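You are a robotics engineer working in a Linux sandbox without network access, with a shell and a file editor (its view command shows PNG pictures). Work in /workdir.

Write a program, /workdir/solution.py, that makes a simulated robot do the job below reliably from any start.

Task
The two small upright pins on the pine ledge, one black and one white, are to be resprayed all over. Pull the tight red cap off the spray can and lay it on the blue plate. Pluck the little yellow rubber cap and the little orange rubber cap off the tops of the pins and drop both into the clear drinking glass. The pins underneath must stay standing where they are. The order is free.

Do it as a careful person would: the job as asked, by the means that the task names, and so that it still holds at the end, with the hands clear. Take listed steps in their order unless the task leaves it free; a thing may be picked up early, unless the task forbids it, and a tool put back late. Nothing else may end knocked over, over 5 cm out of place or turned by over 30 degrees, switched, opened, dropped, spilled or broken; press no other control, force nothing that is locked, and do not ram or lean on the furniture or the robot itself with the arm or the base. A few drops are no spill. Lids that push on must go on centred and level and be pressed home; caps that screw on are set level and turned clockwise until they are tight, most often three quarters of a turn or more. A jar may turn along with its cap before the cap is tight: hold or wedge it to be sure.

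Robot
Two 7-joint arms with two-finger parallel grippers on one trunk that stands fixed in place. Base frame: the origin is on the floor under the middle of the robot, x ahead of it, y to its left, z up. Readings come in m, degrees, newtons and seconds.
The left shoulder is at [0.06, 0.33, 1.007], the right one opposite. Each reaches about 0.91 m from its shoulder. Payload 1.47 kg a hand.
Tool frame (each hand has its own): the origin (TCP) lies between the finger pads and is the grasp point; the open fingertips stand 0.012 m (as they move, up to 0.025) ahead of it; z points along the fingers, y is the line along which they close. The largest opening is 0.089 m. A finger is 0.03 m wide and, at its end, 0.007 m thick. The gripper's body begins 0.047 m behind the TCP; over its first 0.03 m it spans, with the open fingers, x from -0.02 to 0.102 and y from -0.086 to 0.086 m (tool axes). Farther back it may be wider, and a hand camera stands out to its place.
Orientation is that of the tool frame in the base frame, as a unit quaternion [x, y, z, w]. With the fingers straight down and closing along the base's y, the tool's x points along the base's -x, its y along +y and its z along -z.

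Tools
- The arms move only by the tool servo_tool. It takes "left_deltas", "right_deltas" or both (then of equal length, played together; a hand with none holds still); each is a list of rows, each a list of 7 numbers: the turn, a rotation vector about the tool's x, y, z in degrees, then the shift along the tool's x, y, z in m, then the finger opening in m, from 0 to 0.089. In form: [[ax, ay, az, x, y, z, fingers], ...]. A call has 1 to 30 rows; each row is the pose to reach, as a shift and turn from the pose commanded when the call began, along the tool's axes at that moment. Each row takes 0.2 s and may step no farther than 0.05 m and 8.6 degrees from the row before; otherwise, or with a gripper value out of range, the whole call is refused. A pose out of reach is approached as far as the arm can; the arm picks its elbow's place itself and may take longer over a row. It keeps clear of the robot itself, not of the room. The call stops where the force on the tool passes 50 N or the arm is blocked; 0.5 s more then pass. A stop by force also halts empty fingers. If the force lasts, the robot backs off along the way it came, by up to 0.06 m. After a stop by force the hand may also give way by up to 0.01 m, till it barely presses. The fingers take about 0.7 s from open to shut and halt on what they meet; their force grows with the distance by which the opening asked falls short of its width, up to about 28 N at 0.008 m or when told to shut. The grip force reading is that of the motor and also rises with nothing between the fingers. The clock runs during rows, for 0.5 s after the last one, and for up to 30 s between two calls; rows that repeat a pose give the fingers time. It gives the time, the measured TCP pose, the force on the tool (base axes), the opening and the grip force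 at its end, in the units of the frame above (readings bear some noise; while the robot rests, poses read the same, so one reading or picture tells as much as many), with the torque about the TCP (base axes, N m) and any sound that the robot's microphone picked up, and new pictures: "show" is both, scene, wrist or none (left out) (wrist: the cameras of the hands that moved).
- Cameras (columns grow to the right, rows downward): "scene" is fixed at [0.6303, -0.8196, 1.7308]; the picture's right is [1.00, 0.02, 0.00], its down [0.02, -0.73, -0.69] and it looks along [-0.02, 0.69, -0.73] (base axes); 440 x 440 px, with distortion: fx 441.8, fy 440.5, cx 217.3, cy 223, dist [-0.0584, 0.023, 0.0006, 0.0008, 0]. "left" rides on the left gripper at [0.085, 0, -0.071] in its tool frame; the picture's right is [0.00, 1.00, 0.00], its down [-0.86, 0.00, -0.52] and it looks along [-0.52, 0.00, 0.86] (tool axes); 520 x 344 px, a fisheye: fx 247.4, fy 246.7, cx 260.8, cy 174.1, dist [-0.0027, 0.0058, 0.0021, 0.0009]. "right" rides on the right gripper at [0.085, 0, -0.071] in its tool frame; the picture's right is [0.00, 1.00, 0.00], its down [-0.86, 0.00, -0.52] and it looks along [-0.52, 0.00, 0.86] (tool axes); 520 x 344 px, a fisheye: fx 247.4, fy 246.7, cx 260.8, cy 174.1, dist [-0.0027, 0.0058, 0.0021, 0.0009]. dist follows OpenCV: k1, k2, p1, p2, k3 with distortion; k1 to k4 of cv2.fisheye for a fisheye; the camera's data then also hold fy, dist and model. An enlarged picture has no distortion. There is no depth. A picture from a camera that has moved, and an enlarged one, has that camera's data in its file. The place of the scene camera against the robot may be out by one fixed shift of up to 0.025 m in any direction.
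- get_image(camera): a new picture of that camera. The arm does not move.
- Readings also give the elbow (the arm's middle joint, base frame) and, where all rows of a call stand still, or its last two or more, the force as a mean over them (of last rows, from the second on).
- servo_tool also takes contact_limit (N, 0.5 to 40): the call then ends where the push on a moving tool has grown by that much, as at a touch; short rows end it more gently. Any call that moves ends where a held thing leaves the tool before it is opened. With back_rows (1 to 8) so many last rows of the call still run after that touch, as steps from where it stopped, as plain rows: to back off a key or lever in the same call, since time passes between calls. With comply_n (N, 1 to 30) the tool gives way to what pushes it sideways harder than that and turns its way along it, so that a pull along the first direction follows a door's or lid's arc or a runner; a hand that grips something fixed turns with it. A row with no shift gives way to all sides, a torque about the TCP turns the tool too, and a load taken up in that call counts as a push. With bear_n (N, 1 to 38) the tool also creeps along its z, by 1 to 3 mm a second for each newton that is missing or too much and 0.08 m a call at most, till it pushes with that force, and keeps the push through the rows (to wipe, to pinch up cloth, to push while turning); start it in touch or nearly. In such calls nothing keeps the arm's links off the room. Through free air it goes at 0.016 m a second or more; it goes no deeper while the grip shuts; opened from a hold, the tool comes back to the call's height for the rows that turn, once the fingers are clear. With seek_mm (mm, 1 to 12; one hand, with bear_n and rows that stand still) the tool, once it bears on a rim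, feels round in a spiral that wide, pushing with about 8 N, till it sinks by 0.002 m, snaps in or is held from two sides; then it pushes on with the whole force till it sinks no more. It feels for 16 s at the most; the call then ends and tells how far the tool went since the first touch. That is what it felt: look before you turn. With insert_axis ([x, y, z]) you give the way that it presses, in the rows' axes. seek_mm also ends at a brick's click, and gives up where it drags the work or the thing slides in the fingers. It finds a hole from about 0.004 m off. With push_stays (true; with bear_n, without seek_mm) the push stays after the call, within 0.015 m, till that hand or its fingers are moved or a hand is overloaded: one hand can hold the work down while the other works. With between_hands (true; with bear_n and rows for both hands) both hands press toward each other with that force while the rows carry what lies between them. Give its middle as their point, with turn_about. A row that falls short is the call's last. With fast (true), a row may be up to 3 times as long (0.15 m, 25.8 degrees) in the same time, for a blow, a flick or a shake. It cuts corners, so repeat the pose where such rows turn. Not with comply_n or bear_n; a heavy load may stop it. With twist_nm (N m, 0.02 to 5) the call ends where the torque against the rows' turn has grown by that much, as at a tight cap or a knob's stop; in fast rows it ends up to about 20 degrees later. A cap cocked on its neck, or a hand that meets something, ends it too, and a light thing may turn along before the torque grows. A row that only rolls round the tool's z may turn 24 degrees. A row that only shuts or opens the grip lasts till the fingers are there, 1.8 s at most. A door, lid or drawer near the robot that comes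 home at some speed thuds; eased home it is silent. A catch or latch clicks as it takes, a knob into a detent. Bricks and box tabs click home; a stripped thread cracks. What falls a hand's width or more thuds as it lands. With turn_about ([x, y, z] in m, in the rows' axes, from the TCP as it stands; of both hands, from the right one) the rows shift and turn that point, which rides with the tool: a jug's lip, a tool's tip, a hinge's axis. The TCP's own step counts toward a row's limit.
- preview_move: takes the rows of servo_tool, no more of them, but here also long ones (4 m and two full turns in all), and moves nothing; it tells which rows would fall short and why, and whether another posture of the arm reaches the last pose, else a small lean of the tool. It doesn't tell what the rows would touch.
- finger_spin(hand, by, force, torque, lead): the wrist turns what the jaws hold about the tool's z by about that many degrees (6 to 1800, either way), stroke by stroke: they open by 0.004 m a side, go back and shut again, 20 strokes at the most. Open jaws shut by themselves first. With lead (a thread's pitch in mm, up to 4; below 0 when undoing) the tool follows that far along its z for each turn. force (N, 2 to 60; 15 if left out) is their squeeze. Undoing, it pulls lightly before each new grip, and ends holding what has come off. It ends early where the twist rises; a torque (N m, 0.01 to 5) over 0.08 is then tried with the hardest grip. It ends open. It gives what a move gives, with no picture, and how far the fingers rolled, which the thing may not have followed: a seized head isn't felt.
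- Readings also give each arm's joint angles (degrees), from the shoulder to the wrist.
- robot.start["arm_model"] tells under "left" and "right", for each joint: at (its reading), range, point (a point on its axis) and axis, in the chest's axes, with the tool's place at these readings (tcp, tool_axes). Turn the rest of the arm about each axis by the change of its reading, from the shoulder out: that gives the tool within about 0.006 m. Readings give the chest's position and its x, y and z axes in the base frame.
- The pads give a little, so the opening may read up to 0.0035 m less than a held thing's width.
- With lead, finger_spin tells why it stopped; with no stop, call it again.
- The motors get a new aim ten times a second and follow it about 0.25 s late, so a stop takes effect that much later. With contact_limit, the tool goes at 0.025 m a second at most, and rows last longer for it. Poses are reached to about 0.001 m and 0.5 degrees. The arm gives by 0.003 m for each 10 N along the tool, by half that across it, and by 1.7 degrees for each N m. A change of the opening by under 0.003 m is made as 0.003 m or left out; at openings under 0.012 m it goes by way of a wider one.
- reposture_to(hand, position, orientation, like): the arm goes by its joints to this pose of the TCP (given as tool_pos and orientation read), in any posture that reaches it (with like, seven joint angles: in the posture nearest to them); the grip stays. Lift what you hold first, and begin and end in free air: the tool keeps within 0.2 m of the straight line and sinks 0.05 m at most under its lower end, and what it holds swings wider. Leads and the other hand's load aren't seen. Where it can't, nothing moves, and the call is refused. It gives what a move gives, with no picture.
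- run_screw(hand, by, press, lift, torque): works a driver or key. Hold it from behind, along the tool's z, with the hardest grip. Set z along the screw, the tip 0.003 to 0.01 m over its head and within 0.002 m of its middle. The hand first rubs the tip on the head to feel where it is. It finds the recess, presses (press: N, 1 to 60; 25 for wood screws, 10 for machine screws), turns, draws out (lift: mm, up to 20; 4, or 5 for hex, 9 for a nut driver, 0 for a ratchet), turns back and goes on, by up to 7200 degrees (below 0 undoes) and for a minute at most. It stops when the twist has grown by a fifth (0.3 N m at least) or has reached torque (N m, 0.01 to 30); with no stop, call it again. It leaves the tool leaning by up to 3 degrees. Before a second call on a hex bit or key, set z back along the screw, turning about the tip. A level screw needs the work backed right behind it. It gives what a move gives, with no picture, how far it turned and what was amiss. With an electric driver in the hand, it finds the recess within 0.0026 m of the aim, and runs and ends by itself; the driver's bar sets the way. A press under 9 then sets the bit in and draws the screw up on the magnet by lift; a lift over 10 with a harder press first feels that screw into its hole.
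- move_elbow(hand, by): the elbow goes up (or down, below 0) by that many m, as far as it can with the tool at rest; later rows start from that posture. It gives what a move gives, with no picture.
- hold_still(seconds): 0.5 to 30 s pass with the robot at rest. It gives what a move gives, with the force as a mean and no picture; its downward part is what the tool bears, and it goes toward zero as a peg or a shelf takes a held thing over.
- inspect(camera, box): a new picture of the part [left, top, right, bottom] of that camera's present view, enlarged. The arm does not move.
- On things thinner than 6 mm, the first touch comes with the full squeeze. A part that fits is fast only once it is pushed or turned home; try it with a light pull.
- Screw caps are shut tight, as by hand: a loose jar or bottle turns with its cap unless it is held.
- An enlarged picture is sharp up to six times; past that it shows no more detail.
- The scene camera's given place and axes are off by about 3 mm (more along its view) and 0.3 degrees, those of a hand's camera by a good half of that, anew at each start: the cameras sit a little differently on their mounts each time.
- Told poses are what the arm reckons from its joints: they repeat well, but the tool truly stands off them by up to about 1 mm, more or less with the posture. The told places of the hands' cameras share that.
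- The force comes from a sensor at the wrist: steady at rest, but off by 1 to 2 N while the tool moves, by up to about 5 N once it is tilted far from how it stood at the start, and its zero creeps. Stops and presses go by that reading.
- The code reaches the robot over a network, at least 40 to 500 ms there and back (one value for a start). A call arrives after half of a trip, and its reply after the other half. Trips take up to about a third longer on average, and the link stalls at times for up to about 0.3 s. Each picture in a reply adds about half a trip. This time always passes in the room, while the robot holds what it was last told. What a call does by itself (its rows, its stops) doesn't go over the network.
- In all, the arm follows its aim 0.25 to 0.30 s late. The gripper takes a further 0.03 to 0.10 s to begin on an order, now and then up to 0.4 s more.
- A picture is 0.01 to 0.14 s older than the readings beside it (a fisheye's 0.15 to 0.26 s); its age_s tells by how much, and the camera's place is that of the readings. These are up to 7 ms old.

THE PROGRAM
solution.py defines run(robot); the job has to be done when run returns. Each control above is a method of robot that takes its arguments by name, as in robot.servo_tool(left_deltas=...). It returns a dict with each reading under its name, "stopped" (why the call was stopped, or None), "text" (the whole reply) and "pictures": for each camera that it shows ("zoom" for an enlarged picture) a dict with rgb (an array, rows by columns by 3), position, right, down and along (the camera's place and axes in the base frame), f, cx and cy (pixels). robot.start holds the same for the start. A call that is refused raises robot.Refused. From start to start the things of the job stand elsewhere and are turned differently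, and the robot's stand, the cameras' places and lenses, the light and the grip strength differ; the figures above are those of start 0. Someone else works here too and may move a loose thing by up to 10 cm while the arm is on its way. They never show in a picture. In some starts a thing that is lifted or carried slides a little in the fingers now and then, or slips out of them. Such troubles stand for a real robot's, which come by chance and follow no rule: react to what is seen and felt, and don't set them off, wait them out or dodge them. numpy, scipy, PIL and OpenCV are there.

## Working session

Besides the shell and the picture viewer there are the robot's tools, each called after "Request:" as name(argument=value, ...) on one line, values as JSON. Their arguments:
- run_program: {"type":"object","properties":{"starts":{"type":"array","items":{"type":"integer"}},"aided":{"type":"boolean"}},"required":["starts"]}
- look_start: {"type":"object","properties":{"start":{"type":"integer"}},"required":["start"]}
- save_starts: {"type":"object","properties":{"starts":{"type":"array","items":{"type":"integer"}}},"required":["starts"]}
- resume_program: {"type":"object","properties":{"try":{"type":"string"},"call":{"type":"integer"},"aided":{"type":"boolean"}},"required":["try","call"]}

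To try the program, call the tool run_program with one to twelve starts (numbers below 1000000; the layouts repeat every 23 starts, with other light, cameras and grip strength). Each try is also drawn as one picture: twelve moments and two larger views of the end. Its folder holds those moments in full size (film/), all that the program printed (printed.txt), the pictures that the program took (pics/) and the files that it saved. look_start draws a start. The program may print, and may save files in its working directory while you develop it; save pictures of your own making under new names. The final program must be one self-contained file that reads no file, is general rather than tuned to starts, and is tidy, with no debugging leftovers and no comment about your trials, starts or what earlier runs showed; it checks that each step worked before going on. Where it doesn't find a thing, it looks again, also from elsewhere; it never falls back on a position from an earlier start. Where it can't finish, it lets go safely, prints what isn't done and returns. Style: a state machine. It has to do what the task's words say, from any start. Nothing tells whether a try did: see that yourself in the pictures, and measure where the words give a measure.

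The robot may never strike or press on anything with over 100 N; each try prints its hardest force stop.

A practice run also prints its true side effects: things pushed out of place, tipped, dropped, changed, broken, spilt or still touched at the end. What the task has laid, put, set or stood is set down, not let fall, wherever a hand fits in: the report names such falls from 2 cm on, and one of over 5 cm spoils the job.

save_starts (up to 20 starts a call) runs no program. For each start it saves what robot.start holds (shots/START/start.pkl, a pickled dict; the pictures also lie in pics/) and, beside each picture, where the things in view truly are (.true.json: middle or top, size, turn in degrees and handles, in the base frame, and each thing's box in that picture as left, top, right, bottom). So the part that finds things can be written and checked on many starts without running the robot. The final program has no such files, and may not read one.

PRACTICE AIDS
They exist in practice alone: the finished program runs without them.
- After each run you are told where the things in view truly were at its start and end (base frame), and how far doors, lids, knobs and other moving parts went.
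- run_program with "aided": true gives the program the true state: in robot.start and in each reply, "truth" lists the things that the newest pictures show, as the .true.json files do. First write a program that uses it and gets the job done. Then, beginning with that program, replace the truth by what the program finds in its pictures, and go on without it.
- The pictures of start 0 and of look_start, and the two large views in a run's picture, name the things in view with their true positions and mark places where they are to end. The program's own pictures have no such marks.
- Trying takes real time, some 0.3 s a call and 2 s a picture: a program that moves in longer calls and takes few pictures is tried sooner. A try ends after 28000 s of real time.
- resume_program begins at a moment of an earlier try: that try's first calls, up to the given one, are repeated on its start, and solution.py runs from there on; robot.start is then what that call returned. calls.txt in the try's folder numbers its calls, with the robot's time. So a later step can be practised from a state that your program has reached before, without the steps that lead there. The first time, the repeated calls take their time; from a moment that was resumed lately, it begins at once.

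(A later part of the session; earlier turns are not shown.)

View /workdir/runs/012_start107/film.png

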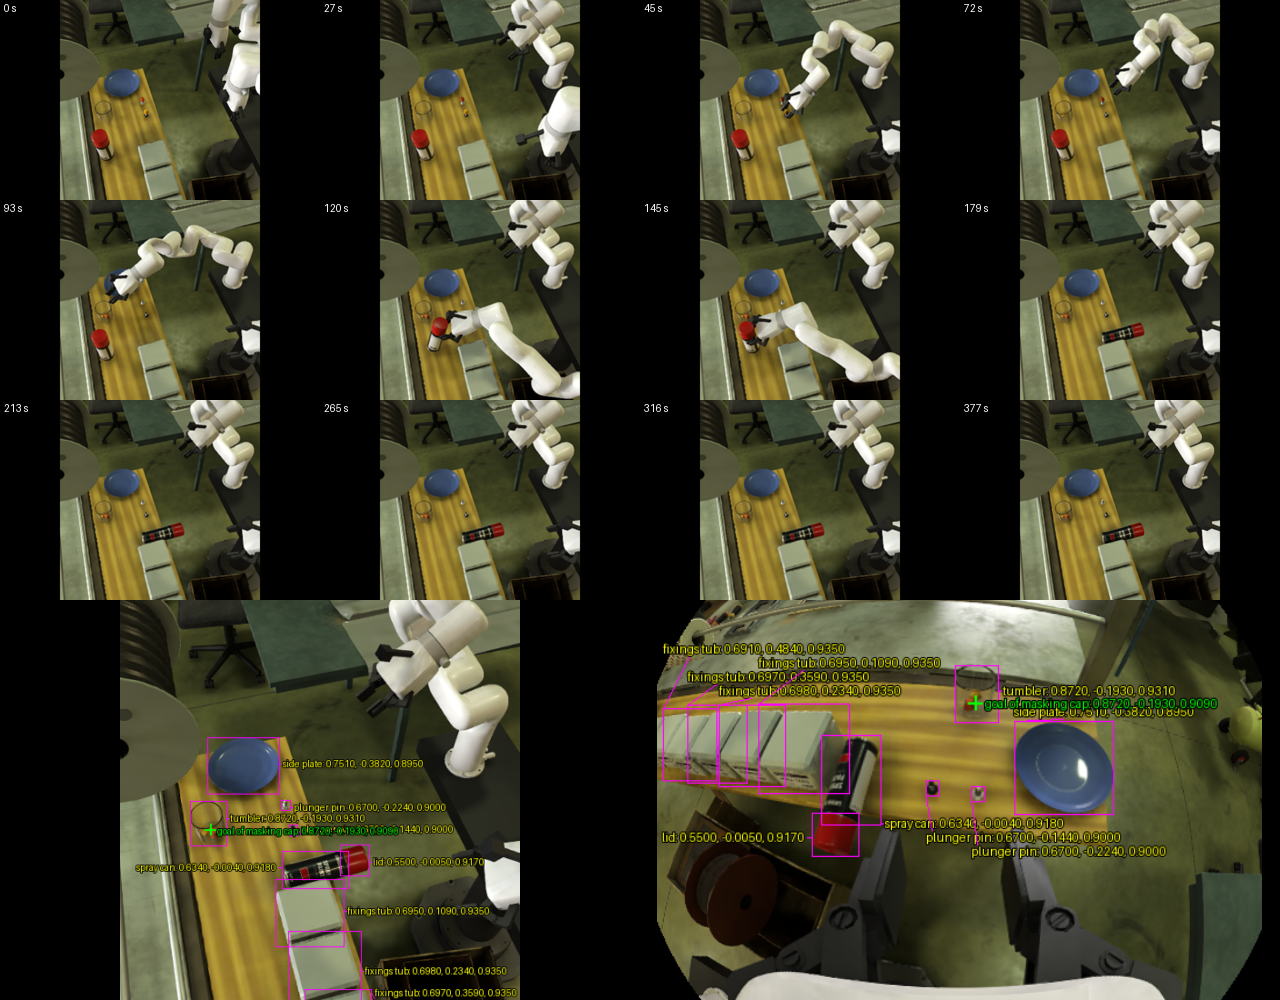

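```bash
cd /workdir; wc -l dev/*.py; cat dev/p0_head.py; cat dev/p1_plan.py
```

```text
    19 dev/col.py
    52 dev/ctl.py
    25 dev/e1.py
    20 dev/e2.py
    53 dev/e3.py
    26 dev/e4.py
    28 dev/e5.py
    27 dev/gripgeo.py
    82 dev/hook.py
    41 dev/kin.py
    24 dev/lib.py
    10 dev/mont.py
    23 dev/ov.py
    64 dev/p0_head.py
   540 dev/p1_plan.py
   353 dev/p2_see.py
   507 dev/p3_job.py
    29 dev/show.py
    16 dev/t_band.py
    48 dev/t_can.py
    21 dev/t_col.py
    24 dev/t_fit.py
    15 dev/t_ing.py
    16 dev/t_ledge.py
    35 dev/t_obs.py
    36 dev/t_plan.py
    62 dev/t_see.py
    22 dev/t_wb.py
  2218 total
"""Uncap a spray can and two masking pins on a pine ledge.

The job is a state machine (class Job, at the end). It rests on three layers:
shapes and planning (where a hand fits and how it gets there), seeing (where
the things are in the hand cameras' pictures) and the hands (moving, gripping).

A pose is [x, y, z, heading, pitch]: the TCP in the base frame (m), then the
heading of the fingers and their dip below the level (degrees), camera on top.
"""
import collections
import contextlib
import functools
import itertools

import cv2
import numpy as np
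from scipy import ndimage, sparse
from scipy.sparse.csgraph import dijkstra
from scipy.spatial.transform import Rotation

COLOURS = ("yellow", "orange")   # of the rubber caps

# Sizes of the things, m.
LEDGE = 0.885                    # height of the ledge's top
CAN_RADIUS = 0.033
CAN_SHOULDER = LEDGE + 0.147     # the red cap's lower rim while it is on
CAN_TOP = LEDGE + 0.179          # the nozzle
LID_HEIGHT = 0.052               # the red cap is called the lid below
LID_TOP = CAN_SHOULDER + LID_HEIGHT
PIN_RADIUS = 0.012
PIN_TOP = LEDGE + 0.030
CAP_HEIGHT = 0.020               # a rubber cap
GLASS_RADIUS = 0.040
GLASS_FLOOR = LEDGE + 0.012
GLASS_TOP = LEDGE + 0.092
PLATE_RADIUS = 0.100
PLATE_WELL = LEDGE + 0.006
PLATE_TOP = LEDGE + 0.020
TUB_TOP = LEDGE + 0.100
REEL_HEIGHT, REEL_RADIUS = 1.425, 0.140

# The robot, m.
SIDE = {"left": 1, "right": -1}
SHOULDER = {hand: np.array([0.06, 0.33 * side, 1.007]) for hand, side in SIDE.items()}
ARM_LENGTH = 0.649               # shoulder to wrist, stretched
WRISTS = np.array([[-0.076 * np.cos(a), 0.076 * np.sin(a), -0.247]
                   for a in np.radians([-90, -60, -30, 0, 30, 60, 90])])
OPEN = 0.089
CAP_OPEN = 0.044                 # opening for a rubber cap

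UP = np.array([0.0, 0.0, 1.0, 0.0, 0.0])


class Setback(Exception):
    """A step did not work; the job looks afresh and chooses again."""


class Slip(Setback):
    """A held thing has left the fingers."""

    def __init__(self, thing):
        super().__init__(f"the {thing} slipped out of the fingers")


# ---------------------------------------------------------------- shapes

def axes_of(poses):
    """The tool's axes (as columns) at one pose or many."""
    heading, pitch = np.radians(poses[..., 3]), np.radians(poses[..., 4])
    z = np.stack([np.cos(heading) * np.cos(pitch), np.sin(heading) * np.cos(pitch), -np.sin(pitch)], -1)
    y = np.stack([np.sin(heading), -np.cos(heading), np.zeros_like(heading)], -1)
    return np.stack([np.cross(y, z), y, z], -1)


def pose_at(point, held_at, heading, pitch):
    """The pose that brings the tool-frame point held_at onto point."""
    pose = np.array([*point, heading, pitch], float)
    pose[:3] -= axes_of(pose) @ held_at
    return pose


def point_at(pose, held_at):
    return pose[:3] + axes_of(pose) @ held_at


def backed(pose, distance):
    """The pose drawn back along the fingers."""
    return pose_at(pose[:3], [0, 0, distance], *pose[3:])


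def along(poses, step=0.006, turn=3.0):
    """Evenly spaced poses on the straight lines through the given ones."""
    out = [poses[0][None]]
    for a, b in zip(poses[:-1], poses[1:]):
        count = max(np.linalg.norm(b[:3] - a[:3]) / step, np.linalg.norm(b[3:] - a[3:]) / turn, 1)
        out.append(np.linspace(a, b, int(np.ceil(count)) + 1)[1:])
    return np.vstack(out)


def bearing(hand, place):
    """Heading from the hand's shoulder to a place."""
    dx, dy = np.asarray(place[:2]) - SHOULDER[hand][:2]
    return np.degrees(np.arctan2(dy, dx))


def spare_reach(hand, poses):
    """How much farther the arm could stretch at each pose."""
    wrists = poses[..., None, :3] + WRISTS @ np.swapaxes(axes_of(poses), -1, -2)
    return ARM_LENGTH - np.linalg.norm(wrists - SHOULDER[hand], axis=-1).min(-1)


class Solid:
    """A box, or a cylinder about its own z, swollen all round by pad."""

    def __init__(self, centre, half, axes=np.eye(3), pad=0.0, cylinder=False):
        self.centre, self.half = np.array(centre, float), np.array(half, float)
        self.axes, self.pad, self.cylinder = np.array(axes, float), pad, cylinder
        self.bound = np.linalg.norm(self.half) + pad
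        self._skin = None

    def distance(self, points):
        out = np.abs((points - self.centre) @ self.axes)
        if self.cylinder:
            out = np.stack([np.hypot(out[..., 0], out[..., 1]), out[..., 2]], -1) - self.half[1:]
        else:
            out = out - self.half
        return np.linalg.norm(np.maximum(out, 0), axis=-1) + np.minimum(out.max(-1), 0) - self.pad

    @property
    def skin(self):
        """Points on the surface, before it is swollen."""
        if self._skin is None:
            ticks = [np.linspace(-h, h, int(np.ceil(h / 0.007)) + 1) for h in self.half]
            points = np.array(list(itertools.product(*ticks)))
            points = points[np.isclose(np.abs(points), self.half).any(1)]
            if self.cylinder:
                flat = points[:, :2]
                flat *= (np.abs(flat).max(1) / (np.linalg.norm(flat, axis=1) + 1e-12))[:, None]
            self._skin = self.centre + points @ self.axes.T
        return self._skin

    def in_room(self, pose):
        """This solid of the tool frame, in the base frame."""
        axes = axes_of(pose)
        return Solid(point_at(pose, self.centre), self.half, axes @ self.axes, self.pad, self.cylinder)

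    def in_tool(self, pose):
        """This solid of the base frame, in the tool frame."""
        back = axes_of(pose).T
        return Solid(back @ (self.centre - pose[:3]), self.half, back @ self.axes, self.pad, self.cylinder)


def block(low, high, pad=0.0):
    low, high = np.array(low, float), np.array(high, float)
    return Solid((low + high) / 2, np.abs(high - low) / 2 - pad, pad=pad)


def post(place, radius, bottom, top):
    return Solid([*place[:2], (bottom + top) / 2], [radius, radius, (top - bottom) / 2], cylinder=True)


def rod(a, b, radius):
    a, b = np.array(a, float), np.array(b, float)
    axes = Rotation.align_vectors([b - a], [[0, 0, 1]])[0].as_matrix()
    return Solid((a + b) / 2, [0, 0, np.linalg.norm(b - a) / 2], axes, pad=radius)


def can_solids(place, capped):
    if capped:
        return [post(place, CAN_RADIUS, LEDGE, LID_TOP)]
    return [post(place, CAN_RADIUS, LEDGE, CAN_SHOULDER + 0.010), post(place, 0.018, CAN_SHOULDER, CAN_TOP)]


# The gripper's body, its camera and every place that the wrist may take, in the tool frame.
BODY = [block([-0.027, -0.052, -0.085], [0.030, 0.052, -0.047], 0.007),
        block([-0.033, -0.052, -0.120], [0.035, 0.052, -0.075], 0.007),
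        block([-0.038, -0.050, -0.155], [0.038, 0.050, -0.110], 0.007),
        block([-0.0575, -0.022, -0.120], [-0.033, 0.022, -0.082]),
        Solid([0.0913, 0, -0.0823], [0.013] * 3, Rotation.from_rotvec([0, -0.546, 0]).as_matrix()),
        rod([0.033, 0, -0.125], [0.083, 0, -0.092], 0.006),
        rod([0, 0, -0.150], [0, 0, -0.255], 0.040)]
BODY += [rod(wrist * [0.2, 0.2, 0.92], wrist, 0.044) for wrist in WRISTS]


def fingers(gap):
    tip = np.interp(gap, [0.024, 0.045, 0.066, OPEN], [0.026, 0.0235, 0.0195, 0.013])
    knuckle = np.array([0, np.interp(gap, [0.024, OPEN], [0.054, 0.078]),
                        np.interp(gap, [0.024, OPEN], [-0.046, -0.066])])
    parts = []
    for mirror in ([1, 1, 1], [1, -1, 1]):
        face = gap / 2
        parts += [block(np.multiply([-0.0155, face, tip - 0.040], mirror),
                        np.multiply([0.0155, face + 0.007, tip], mirror)),
                  block(np.multiply([-0.010, face + 0.007, tip - 0.048], mirror),
                        np.multiply([0.010, face + 0.014, tip - 0.009], mirror)),
                  rod(np.multiply([0, face + 0.010, tip - 0.048], mirror), knuckle * mirror, 0.011)]
    return parts


HANDS = {gap: BODY + fingers(gap) for gap in (0.024, CAP_OPEN, 2 * CAN_RADIUS, OPEN)}


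def hand_solids(gap):
    return HANDS[min(HANDS, key=lambda known: abs(known - gap))]


def clearance(poses, parts, solids, enough=0.04):
    """The least room between the parts (tool frame) and the solids at each pose, up to enough."""
    poses = np.atleast_2d(poses)
    origins, axes = poses[:, :3], axes_of(poses)
    room = np.full(len(poses), enough)
    centres = origins[:, None] + np.array([part.centre for part in parts]) @ axes.transpose(0, 2, 1)
    bounds = np.array([part.bound for part in parts])
    for solid in solids:
        rough = solid.distance(centres) - bounds
        for index in np.argsort(rough.min(0)):
            near = np.flatnonzero(rough[:, index] < np.maximum(room, 0))
            if len(near):
                points = origins[near, None] + parts[index].skin @ axes[near].transpose(0, 2, 1)
                room[near] = np.minimum(room[near], solid.distance(points).min(1) - parts[index].pad)
    return room


# -------------------------------------------------------------- planning

STAND_OFF = 0.09                 # a grasp is approached from this far, along the fingers
DROP_STAND_OFF = 0.06            # from here the fingers do not hide the glass
LEAST_ROOM = 0.004
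LEAST_REACH = 0.008
CAP_HELD_AT = np.array([0.0, 0.0, 0.010])   # a rubber cap's middle in the tool frame
CAN_SHORT = 0.010                # the TCP stays this far short of the can's axis
LID_GRIP = 0.019                 # the TCP lies this far under the lid's top
LID_LIFT = 0.046                 # takes the lid's rim over the nozzle
LID_HOVER = 0.034                # the lid is carried this far above the plate's well
CAN_LIFT = 0.014                 # the can is carried this far above the ledge


def rate(hand, paths, parts, solids):
    """The least room along each of the equally long paths; negative for those out of reach."""
    paths = np.array(paths)
    reachable = spare_reach(hand, paths).min(1) >= LEAST_REACH
    room = np.full(len(paths), -1.0)
    if reachable.any():
        flat = paths[reachable].reshape(-1, 5)
        room[reachable] = clearance(flat, parts, solids).reshape(-1, paths.shape[1]).min(1)
    return room


def approach(pose, stand_off=STAND_OFF):
    return np.linspace(backed(pose, stand_off), pose, 7)


def rise(pose, height):
    return np.linspace(pose, pose + height * UP, 4)


def merit(hand, poses, room, pitch, plenty=0.020):
    """Room counts most, then spare reach, then an easy turn of the wrist."""
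    poses = np.array(poses)
    turn = np.abs(poses[:, 3] - [bearing(hand, pose) for pose in poses])
    value = (np.minimum(room, plenty) + 0.15 * np.minimum(spare_reach(hand, poses), 0.03)
             - 6e-5 * turn - 1.2e-4 * np.abs(poses[:, 4] - pitch))
    return np.where(room >= LEAST_ROOM, value, -np.inf)


def best(choices, values, what):
    if not len(values) or not np.isfinite(np.max(values)):
        raise Setback(f"no way to {what}")
    return choices[int(np.argmax(values))]


def plan_cap_grasp(hand, middle, solids, on_pin):
    """A grasp of a rubber cap, on its pin or lying loose."""
    grasps = [pose_at(middle, CAP_HELD_AT, bearing(hand, middle) + turn, pitch)
              for turn in range(-50, 51, 10) for pitch in range(25, 71, 5)]
    if on_pin:
        grasps = [grasp - 0.003 * UP for grasp in grasps]
< truncated lines 333-359 >
...place, turns, solids, top):
    """Grasps of the can's body and the room that each has; the can reaches up to top."""
    grasps = np.array([can_grasp(place, LEDGE + height, bearing(hand, place) + turn, pitch)
                       for height in (0.055, 0.08, 0.10, 0.115, 0.127)
                       for turn in turns for pitch in (6, 12, 17, 22, 26)])
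    room = rate(hand, [approach(grasp) for grasp in grasps], hand_solids(OPEN), solids)
    by_can = clearance(grasps, BODY, [post(place, CAN_RADIUS, LEDGE, top)])
    return grasps, np.where(by_can >= 0.002, room, -1.0)


def lid_pulls(place, solids):
    """The right hand's grasps of the lid on the can, their paths and the room that each has."""
    pulls = np.array([pose_at([*place, LID_TOP - LID_GRIP], [0, 0, 0.002], bearing("right", place) + turn, pitch)
                      for turn in range(-10, 71, 10) for pitch in (34, 42)])
    paths = np.array([np.vstack([approach(pull), rise(pull, LID_LIFT)]) for pull in pulls])
    return pulls, paths, rate("right", paths, hand_solids(OPEN), solids)


def pull_merit(pulls, paths, room, hold, least):
    """The merit of each pull that stays at least that far from the left hand's hold."""
    other = [part.in_room(hold) for part in hand_solids(2 * CAN_RADIUS)]
    apart = np.full(len(pulls), -1.0)
    usable = room >= LEAST_ROOM
    if usable.any():
        apart[usable] = rate("right", paths[usable], hand_solids(OPEN), other)
    return np.where(apart >= least, merit("right", pulls, room, 38) + np.minimum(apart - 0.022, 0), -np.inf)


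def plan_pull(place, solids, hold):
    pulls, paths, room = lid_pulls(place, solids)
    return best(pulls, pull_merit(pulls, paths, room, hold, 0.006), "reach the red cap")


def plan_uncapping(place, solids, spare=0.006):
    """The left hand's hold on the can and the right hand's grasp of its lid, if both have that room to spare."""
    pulls, paths, pull_room = lid_pulls(place, solids)
    pull_room[(pull_room < spare) | (spare_reach("right", paths).min(1) < LEAST_REACH + spare / 2)] = -1
    if pull_room.max() < 0:
        return None
    holds, hold_room = can_grasps("left", place, range(-60, 21, 10), solids, LID_TOP + LID_LIFT + 0.02)
    hold_room[(hold_room < spare) | (spare_reach("left", holds) < LEAST_REACH + spare / 2)] = -1
    hold_merit = merit("left", holds, hold_room, 12)
    most = merit("right", pulls, pull_room, 38).max()
    found, found_merit = None, -np.inf
    for index in np.argsort(-hold_merit)[:40]:
        if not hold_merit[index] + most > found_merit:
            break
        value = hold_merit[index] + pull_merit(pulls, paths, pull_room, holds[index], spare + 0.007)
        if value.max() > found_merit:
            found, found_merit = (holds[index], pulls[value.argmax()]), value.max()
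    return found


def can_puts(hand, picks, source, target, turn, solids):
    """For each pick the best pose that stands the can at target, turned by about turn, and its merit."""
    puts, values = [], []
    for extra in (0, -7, 7, -14, 14):
        poses = np.array([pose_at([*target, pick[2]], [*(source - pick[:2]), 0] @ axes_of(pick),
                                  pick[3] + turn + extra, pick[4]) for pick in picks])
        room = rate(hand, [approach(pose) for pose in poses], hand_solids(OPEN), solids)
        puts.append(poses)
        values.append(merit(hand, poses, room, 22) - 4e-4 * abs(extra))
    return np.array(puts)[np.argmax(values, 0), np.arange(len(picks))], np.max(values, 0)


def plan_can_move(hand, source, target, turn, solids, top):
    """Grasp and set-down poses that take the can from source to target."""
    picks, room = can_grasps(hand, source, range(-40, 41, 10), solids, top)
    picks, room = picks[room >= LEAST_ROOM], room[room >= LEAST_ROOM]
    if not len(picks):
        raise Setback("no way to grasp the can")
    puts, values = can_puts(hand, picks, source, target, turn, solids)
    values += merit(hand, picks, room, 22) + 0.05 * picks[:, 2]
    return best(list(zip(picks, puts)), values, "move the can")


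def plan_can_put(hand, pick, source, target, turn, solids):
    return best(*can_puts(hand, [pick], source, target, turn, solids), "set the can down")


def plan_lay(hand, place, load, pitch, solids):
    """The pose that holds the load a little above a place, at the pitch at which it was gripped."""
    heading = bearing(hand, place)
    outward = np.array([np.cos(np.radians(heading)), np.sin(np.radians(heading))])
    below = load.pad - ((load.skin - load.centre) @ axes_of(np.array([0, 0, 0, 0, pitch]))[2]).min()
    poses, losses = [], []
    for short, turn in itertools.product((0, 0.010, 0.020), range(-50, 51, 10)):
        poses.append(pose_at([*(place - short * outward), PLATE_WELL + below], load.centre, heading + turn, pitch))
        losses.append(0.3 * short)
    paths = [np.vstack([approach(pose), rise(pose, LID_HOVER)]) for pose in poses]
    room = rate(hand, paths, hand_solids(OPEN), solids[1:])
    return best(poses, merit(hand, poses, room, pitch) - losses, "reach the plate") + LID_HOVER * UP


def plan_lid_grasp(hand, lid, solids):
    """A grasp of the lid where it stands or lies: across it, or from end to end."""
    axis = lid.axes[:, 2]
    headings = bearing(hand, lid.centre) + np.arange(-60, 61, 10)
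    if abs(axis[2]) < 0.5:
        headings = np.degrees(np.arctan2(axis[1], axis[0])) + np.arange(-270, 271, 90)
        headings = headings[np.abs(headings - bearing(hand, lid.centre)) < 80]
    grasps = [pose_at(lid.centre + [0, 0, 0.008], [0, 0, 0.004], heading, pitch)
              for heading in headings for pitch in range(30, 61, 6)]
    room = rate(hand, [approach(grasp) for grasp in grasps], hand_solids(OPEN), solids)
    return best(grasps, merit(hand, grasps, room, 40, plenty=0.012), "reach the red cap")


def route(hand, start, goal, gap, solids, load=(), hazard=None):
    """Poses from start to goal that keep clear of the solids.

    The load (solids in the tool frame) travels low and, where it can, keeps
    off the places at which hazard(points) is above zero.
    """
    parts = hand_solids(gap)
    floor = min(start[2], goal[2]) - 1e-6

    def room_at(poses):
        room = clearance(poses, parts, solids)
        if load:
            room = np.minimum(room, clearance(poses, load, solids[1:]))
        return room

    need = min(0.008, room_at(np.array([start, goal])).min() - 0.001)
    reach = min(LEAST_REACH, spare_reach(hand, np.array([start, goal])).min() - 0.002)

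    def toll(poses):
        """The cost of a metre of travel at each pose."""
        cost = np.full(len(poses), np.inf)
        open_ = (spare_reach(hand, poses) >= reach) & (poses[:, 2] >= floor) & (poses[:, 0] >= 0.36)
        if open_.any():
            poses = poses[open_]
            room = room_at(poses)
            price = 1 + 6 * ((0.04 - room) / 0.04) ** 2
            if load:
                price += 40 * (poses[:, 2] - floor) + hazard(poses[:, :3] + axes_of(poses) @ load[0].centre)
            cost[open_] = np.where(room >= need, price, np.inf)
        return cost

    def cost_of(path):
        poses = along(path)
        lengths = np.linalg.norm(np.diff(poses[:, :3], axis=0), axis=1) + 1e-9
        tolls = toll(poses)
        return (lengths * (tolls[1:] + tolls[:-1])).sum() / 2

    direct = np.array([start, goal])
    length = np.linalg.norm(goal[:3] - start[:3])
    if cost_of(direct) <= 1.3 * length + 0.04:
        return direct

    for bulge in (0, 15, -12):
        path = lattice_path(start, goal, bulge, toll)
        if path is not None:
            path = straighten(path, cost_of)
            if np.isfinite(cost_of(path)):
                return path
    if np.isfinite(cost_of(direct)):
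        return direct
    raise Setback(f"no free way for the {hand} hand")


def lattice_path(start, goal, bulge, toll, step=0.02):
    """The cheapest path over a lattice; the hand turns by degrees, dipping by bulge more midway."""
    last = np.round((goal[:3] - start[:3]) / step).astype(int)
    if not last.any():
        return None
    low, high = np.minimum(last, 0) - [9, 8, 1], np.maximum(last, 0) + [6, 8, 10]
    shape = tuple(high - low + 1)
    cells = np.indices(shape).reshape(3, -1).T + low
    gone, left = np.linalg.norm(cells, axis=1), np.linalg.norm(cells - last, axis=1)
    share = gone / (gone + left)
    poses = start + share[:, None] * (goal - start - [*(last * step), 0, 0])
    poses[:, :3] += cells * step
    poses[:, 4] += bulge * np.sin(np.pi * share)
    tolls = np.concatenate([toll(chunk) for chunk in np.array_split(poses, len(poses) // 3000 + 1)])
    number = np.arange(len(poses)).reshape(shape)
    edges = []
    for move in itertools.product((-1, 0, 1), repeat=3):
        if move > (0, 0, 0):
            a = number[tuple(slice(max(-m, 0), n - max(m, 0)) for m, n in zip(move, shape))].ravel()
            b = number[tuple(slice(max(m, 0), n - max(-m, 0)) for m, n in zip(move, shape))].ravel()
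            cost = (tolls[a] + tolls[b]) * np.linalg.norm(move)
            free = np.isfinite(cost)
            edges.append((cost[free], a[free], b[free]))
    cost, a, b = map(np.concatenate, zip(*edges))
    graph = sparse.csr_matrix((cost, (a, b)), shape=(len(poses),) * 2)
    first, node = number[tuple(-low)], number[tuple(last - low)]
    _, before = dijkstra(graph, directed=False, indices=first, return_predecessors=True)
    path = [node]
    while path[-1] != first:
        path.append(before[path[-1]])
        if path[-1] < 0:
            return None
    return poses[path[::-1]]


def straighten(path, cost_of):
    """Cut out the corners of a path wherever the short cut costs no more."""
    costs = [cost_of(path[k:k + 2]) for k in range(len(path) - 1)]
    keep = [0]
    while keep[-1] < len(path) - 1:
        here = keep[-1]
        for there in range(len(path) - 1, here, -1):
            short = cost_of(path[[here, there]]) if there > here + 1 else 0
            if np.isfinite(short) and short <= 1.03 * sum(costs[here:there]):
                keep.append(there)
                break
    return path[keep]


class Room:
    """What is known of the ledge and the things on it."""

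    def __init__(self):
        self.front = self.back = self.end = None    # the ledge's edges: x, x and y
        self.tubs = None                            # the row of tubs: front x, back x, right end y
        self.can = self.glass = self.plate = None   # places [x, y]
        self.capped = True
        self.lid = None                             # a Solid, once it lies somewhere
        self.pins = {}                              # colour of the cap: place
        self.caps = {}                              # colour: middle of a cap that stands or lies free
        self.in_glass = set()                       # colours of the caps seen in the glass

    def place_of(self, thing):
        if thing == "lid":
            return self.can if self.capped else self.lid.centre[:2]
        return self.caps[thing.split()[0]][:2] if thing.endswith("cap") else getattr(self, thing)

    def forget(self, things):
        """Give up the places of the caps among the things; tells whether any had one."""
        had = [self.caps.pop(colour, None) for colour in COLOURS if colour + " cap" in things]
        if "lid" in things:
            had, self.lid = [*had, self.lid], None
        return any(place is not None for place in had)

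    def on_pin(self, colour):
        return self.caps[colour][2] > PIN_TOP

    def lid_on_plate(self):
        return (self.lid is not None and self.plate is not None
                and np.linalg.norm(self.lid.centre[:2] - self.plate) < PLATE_RADIUS - CAN_RADIUS - 0.01)

    def solids(self, *without):
        """Everything that a hand must keep clear of; the ledge comes first."""
        things = {"ledge": [block([self.front, self.end, LEDGE - 0.03], [self.back, 1.5, LEDGE])],
                  "rack": [block([self.back, -1.5, LEDGE - 0.3], [self.back + 0.5, 1.5, 2.0]),
                           rod([self.back + 0.025, -1.5, REEL_HEIGHT], [self.back + 0.025, 1.5, REEL_HEIGHT],
                               REEL_RADIUS)]}
        if self.tubs is not None:
            near, far, end = self.tubs
            things["tubs"] = [block([near, end, LEDGE], [far, 1.5, TUB_TOP])]
        if self.can is not None:
            things["can"] = can_solids(self.can, self.capped)
        if self.glass is not None:
            things["glass"] = [post(self.glass, GLASS_RADIUS, LEDGE, GLASS_TOP)]
        if self.plate is not None:
            things["plate"] = [post(self.plate, PLATE_RADIUS, LEDGE, PLATE_TOP)]
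        if self.lid is not None:
            things["lid"] = [self.lid]
        for colour, place in self.pins.items():
            things[colour + " pin"] = [post(place, PIN_RADIUS, LEDGE, PIN_TOP)]
        for colour, middle in self.caps.items():
            things[colour + " cap"] = [post(middle, PIN_RADIUS, middle[2] - 0.011, middle[2] + 0.011)]
        return [solid for name, solids in things.items() if name not in without for solid in solids]

    def inside(self, points):
        """How far the points lie within the ledge's edges."""
        x, y = points[..., 0], points[..., 1]
        return np.minimum(np.minimum(x - self.front, self.back - x), y - self.end)

    def hazard(self, points):
        """How unwelcome it would be if something fell at these points."""
        risk = 6 * np.clip((0.08 - self.inside(points)) / 0.08, 0, 2)
        for place in self.pins.values():
            risk += 8 * np.clip((0.08 - np.linalg.norm(points[:, :2] - place, axis=1)) / 0.05, 0, 1)
        return risk

    def room_for_can(self, places):
        feet = np.c_[places, np.full(len(places), LEDGE + 0.01)]
        room = np.min([solid.distance(feet) for solid in self.solids("ledge", "can")], 0)
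        return np.minimum(room, self.inside(feet) + 0.01) - CAN_RADIUS

    def work_spots(self):
        """Free places for the can, those that both arms reach best coming first."""
        grid = np.array(list(itertools.product(np.arange(self.front + 0.06, self.back - 0.05, 0.025),
                                               np.arange(-0.25, 0.26, 0.02))))
        room = self.room_for_can(grid)
        stretch = np.max([np.linalg.norm(grid - shoulder[:2], axis=1) for shoulder in SHOULDER.values()], 0)
        loss = np.maximum(stretch, 0.72) - 1.5 * np.minimum(room, 0.05)
        if self.can is not None:
            loss += 0.15 * np.linalg.norm(grid - self.can, axis=1)
        order = np.argsort(loss)
        return grid[order[room[order] >= 0.018]]

    def spots_near(self, home):
        """Free places for the can at and about its home, the nearest first."""
        turns = np.radians(np.arange(0, 360, 45))
        ring = np.c_[np.cos(turns), np.sin(turns)]
        places = home + np.vstack([[0, 0], 0.01 * ring, 0.025 * ring])
        return places[self.room_for_can(places) >= 0.004]
```

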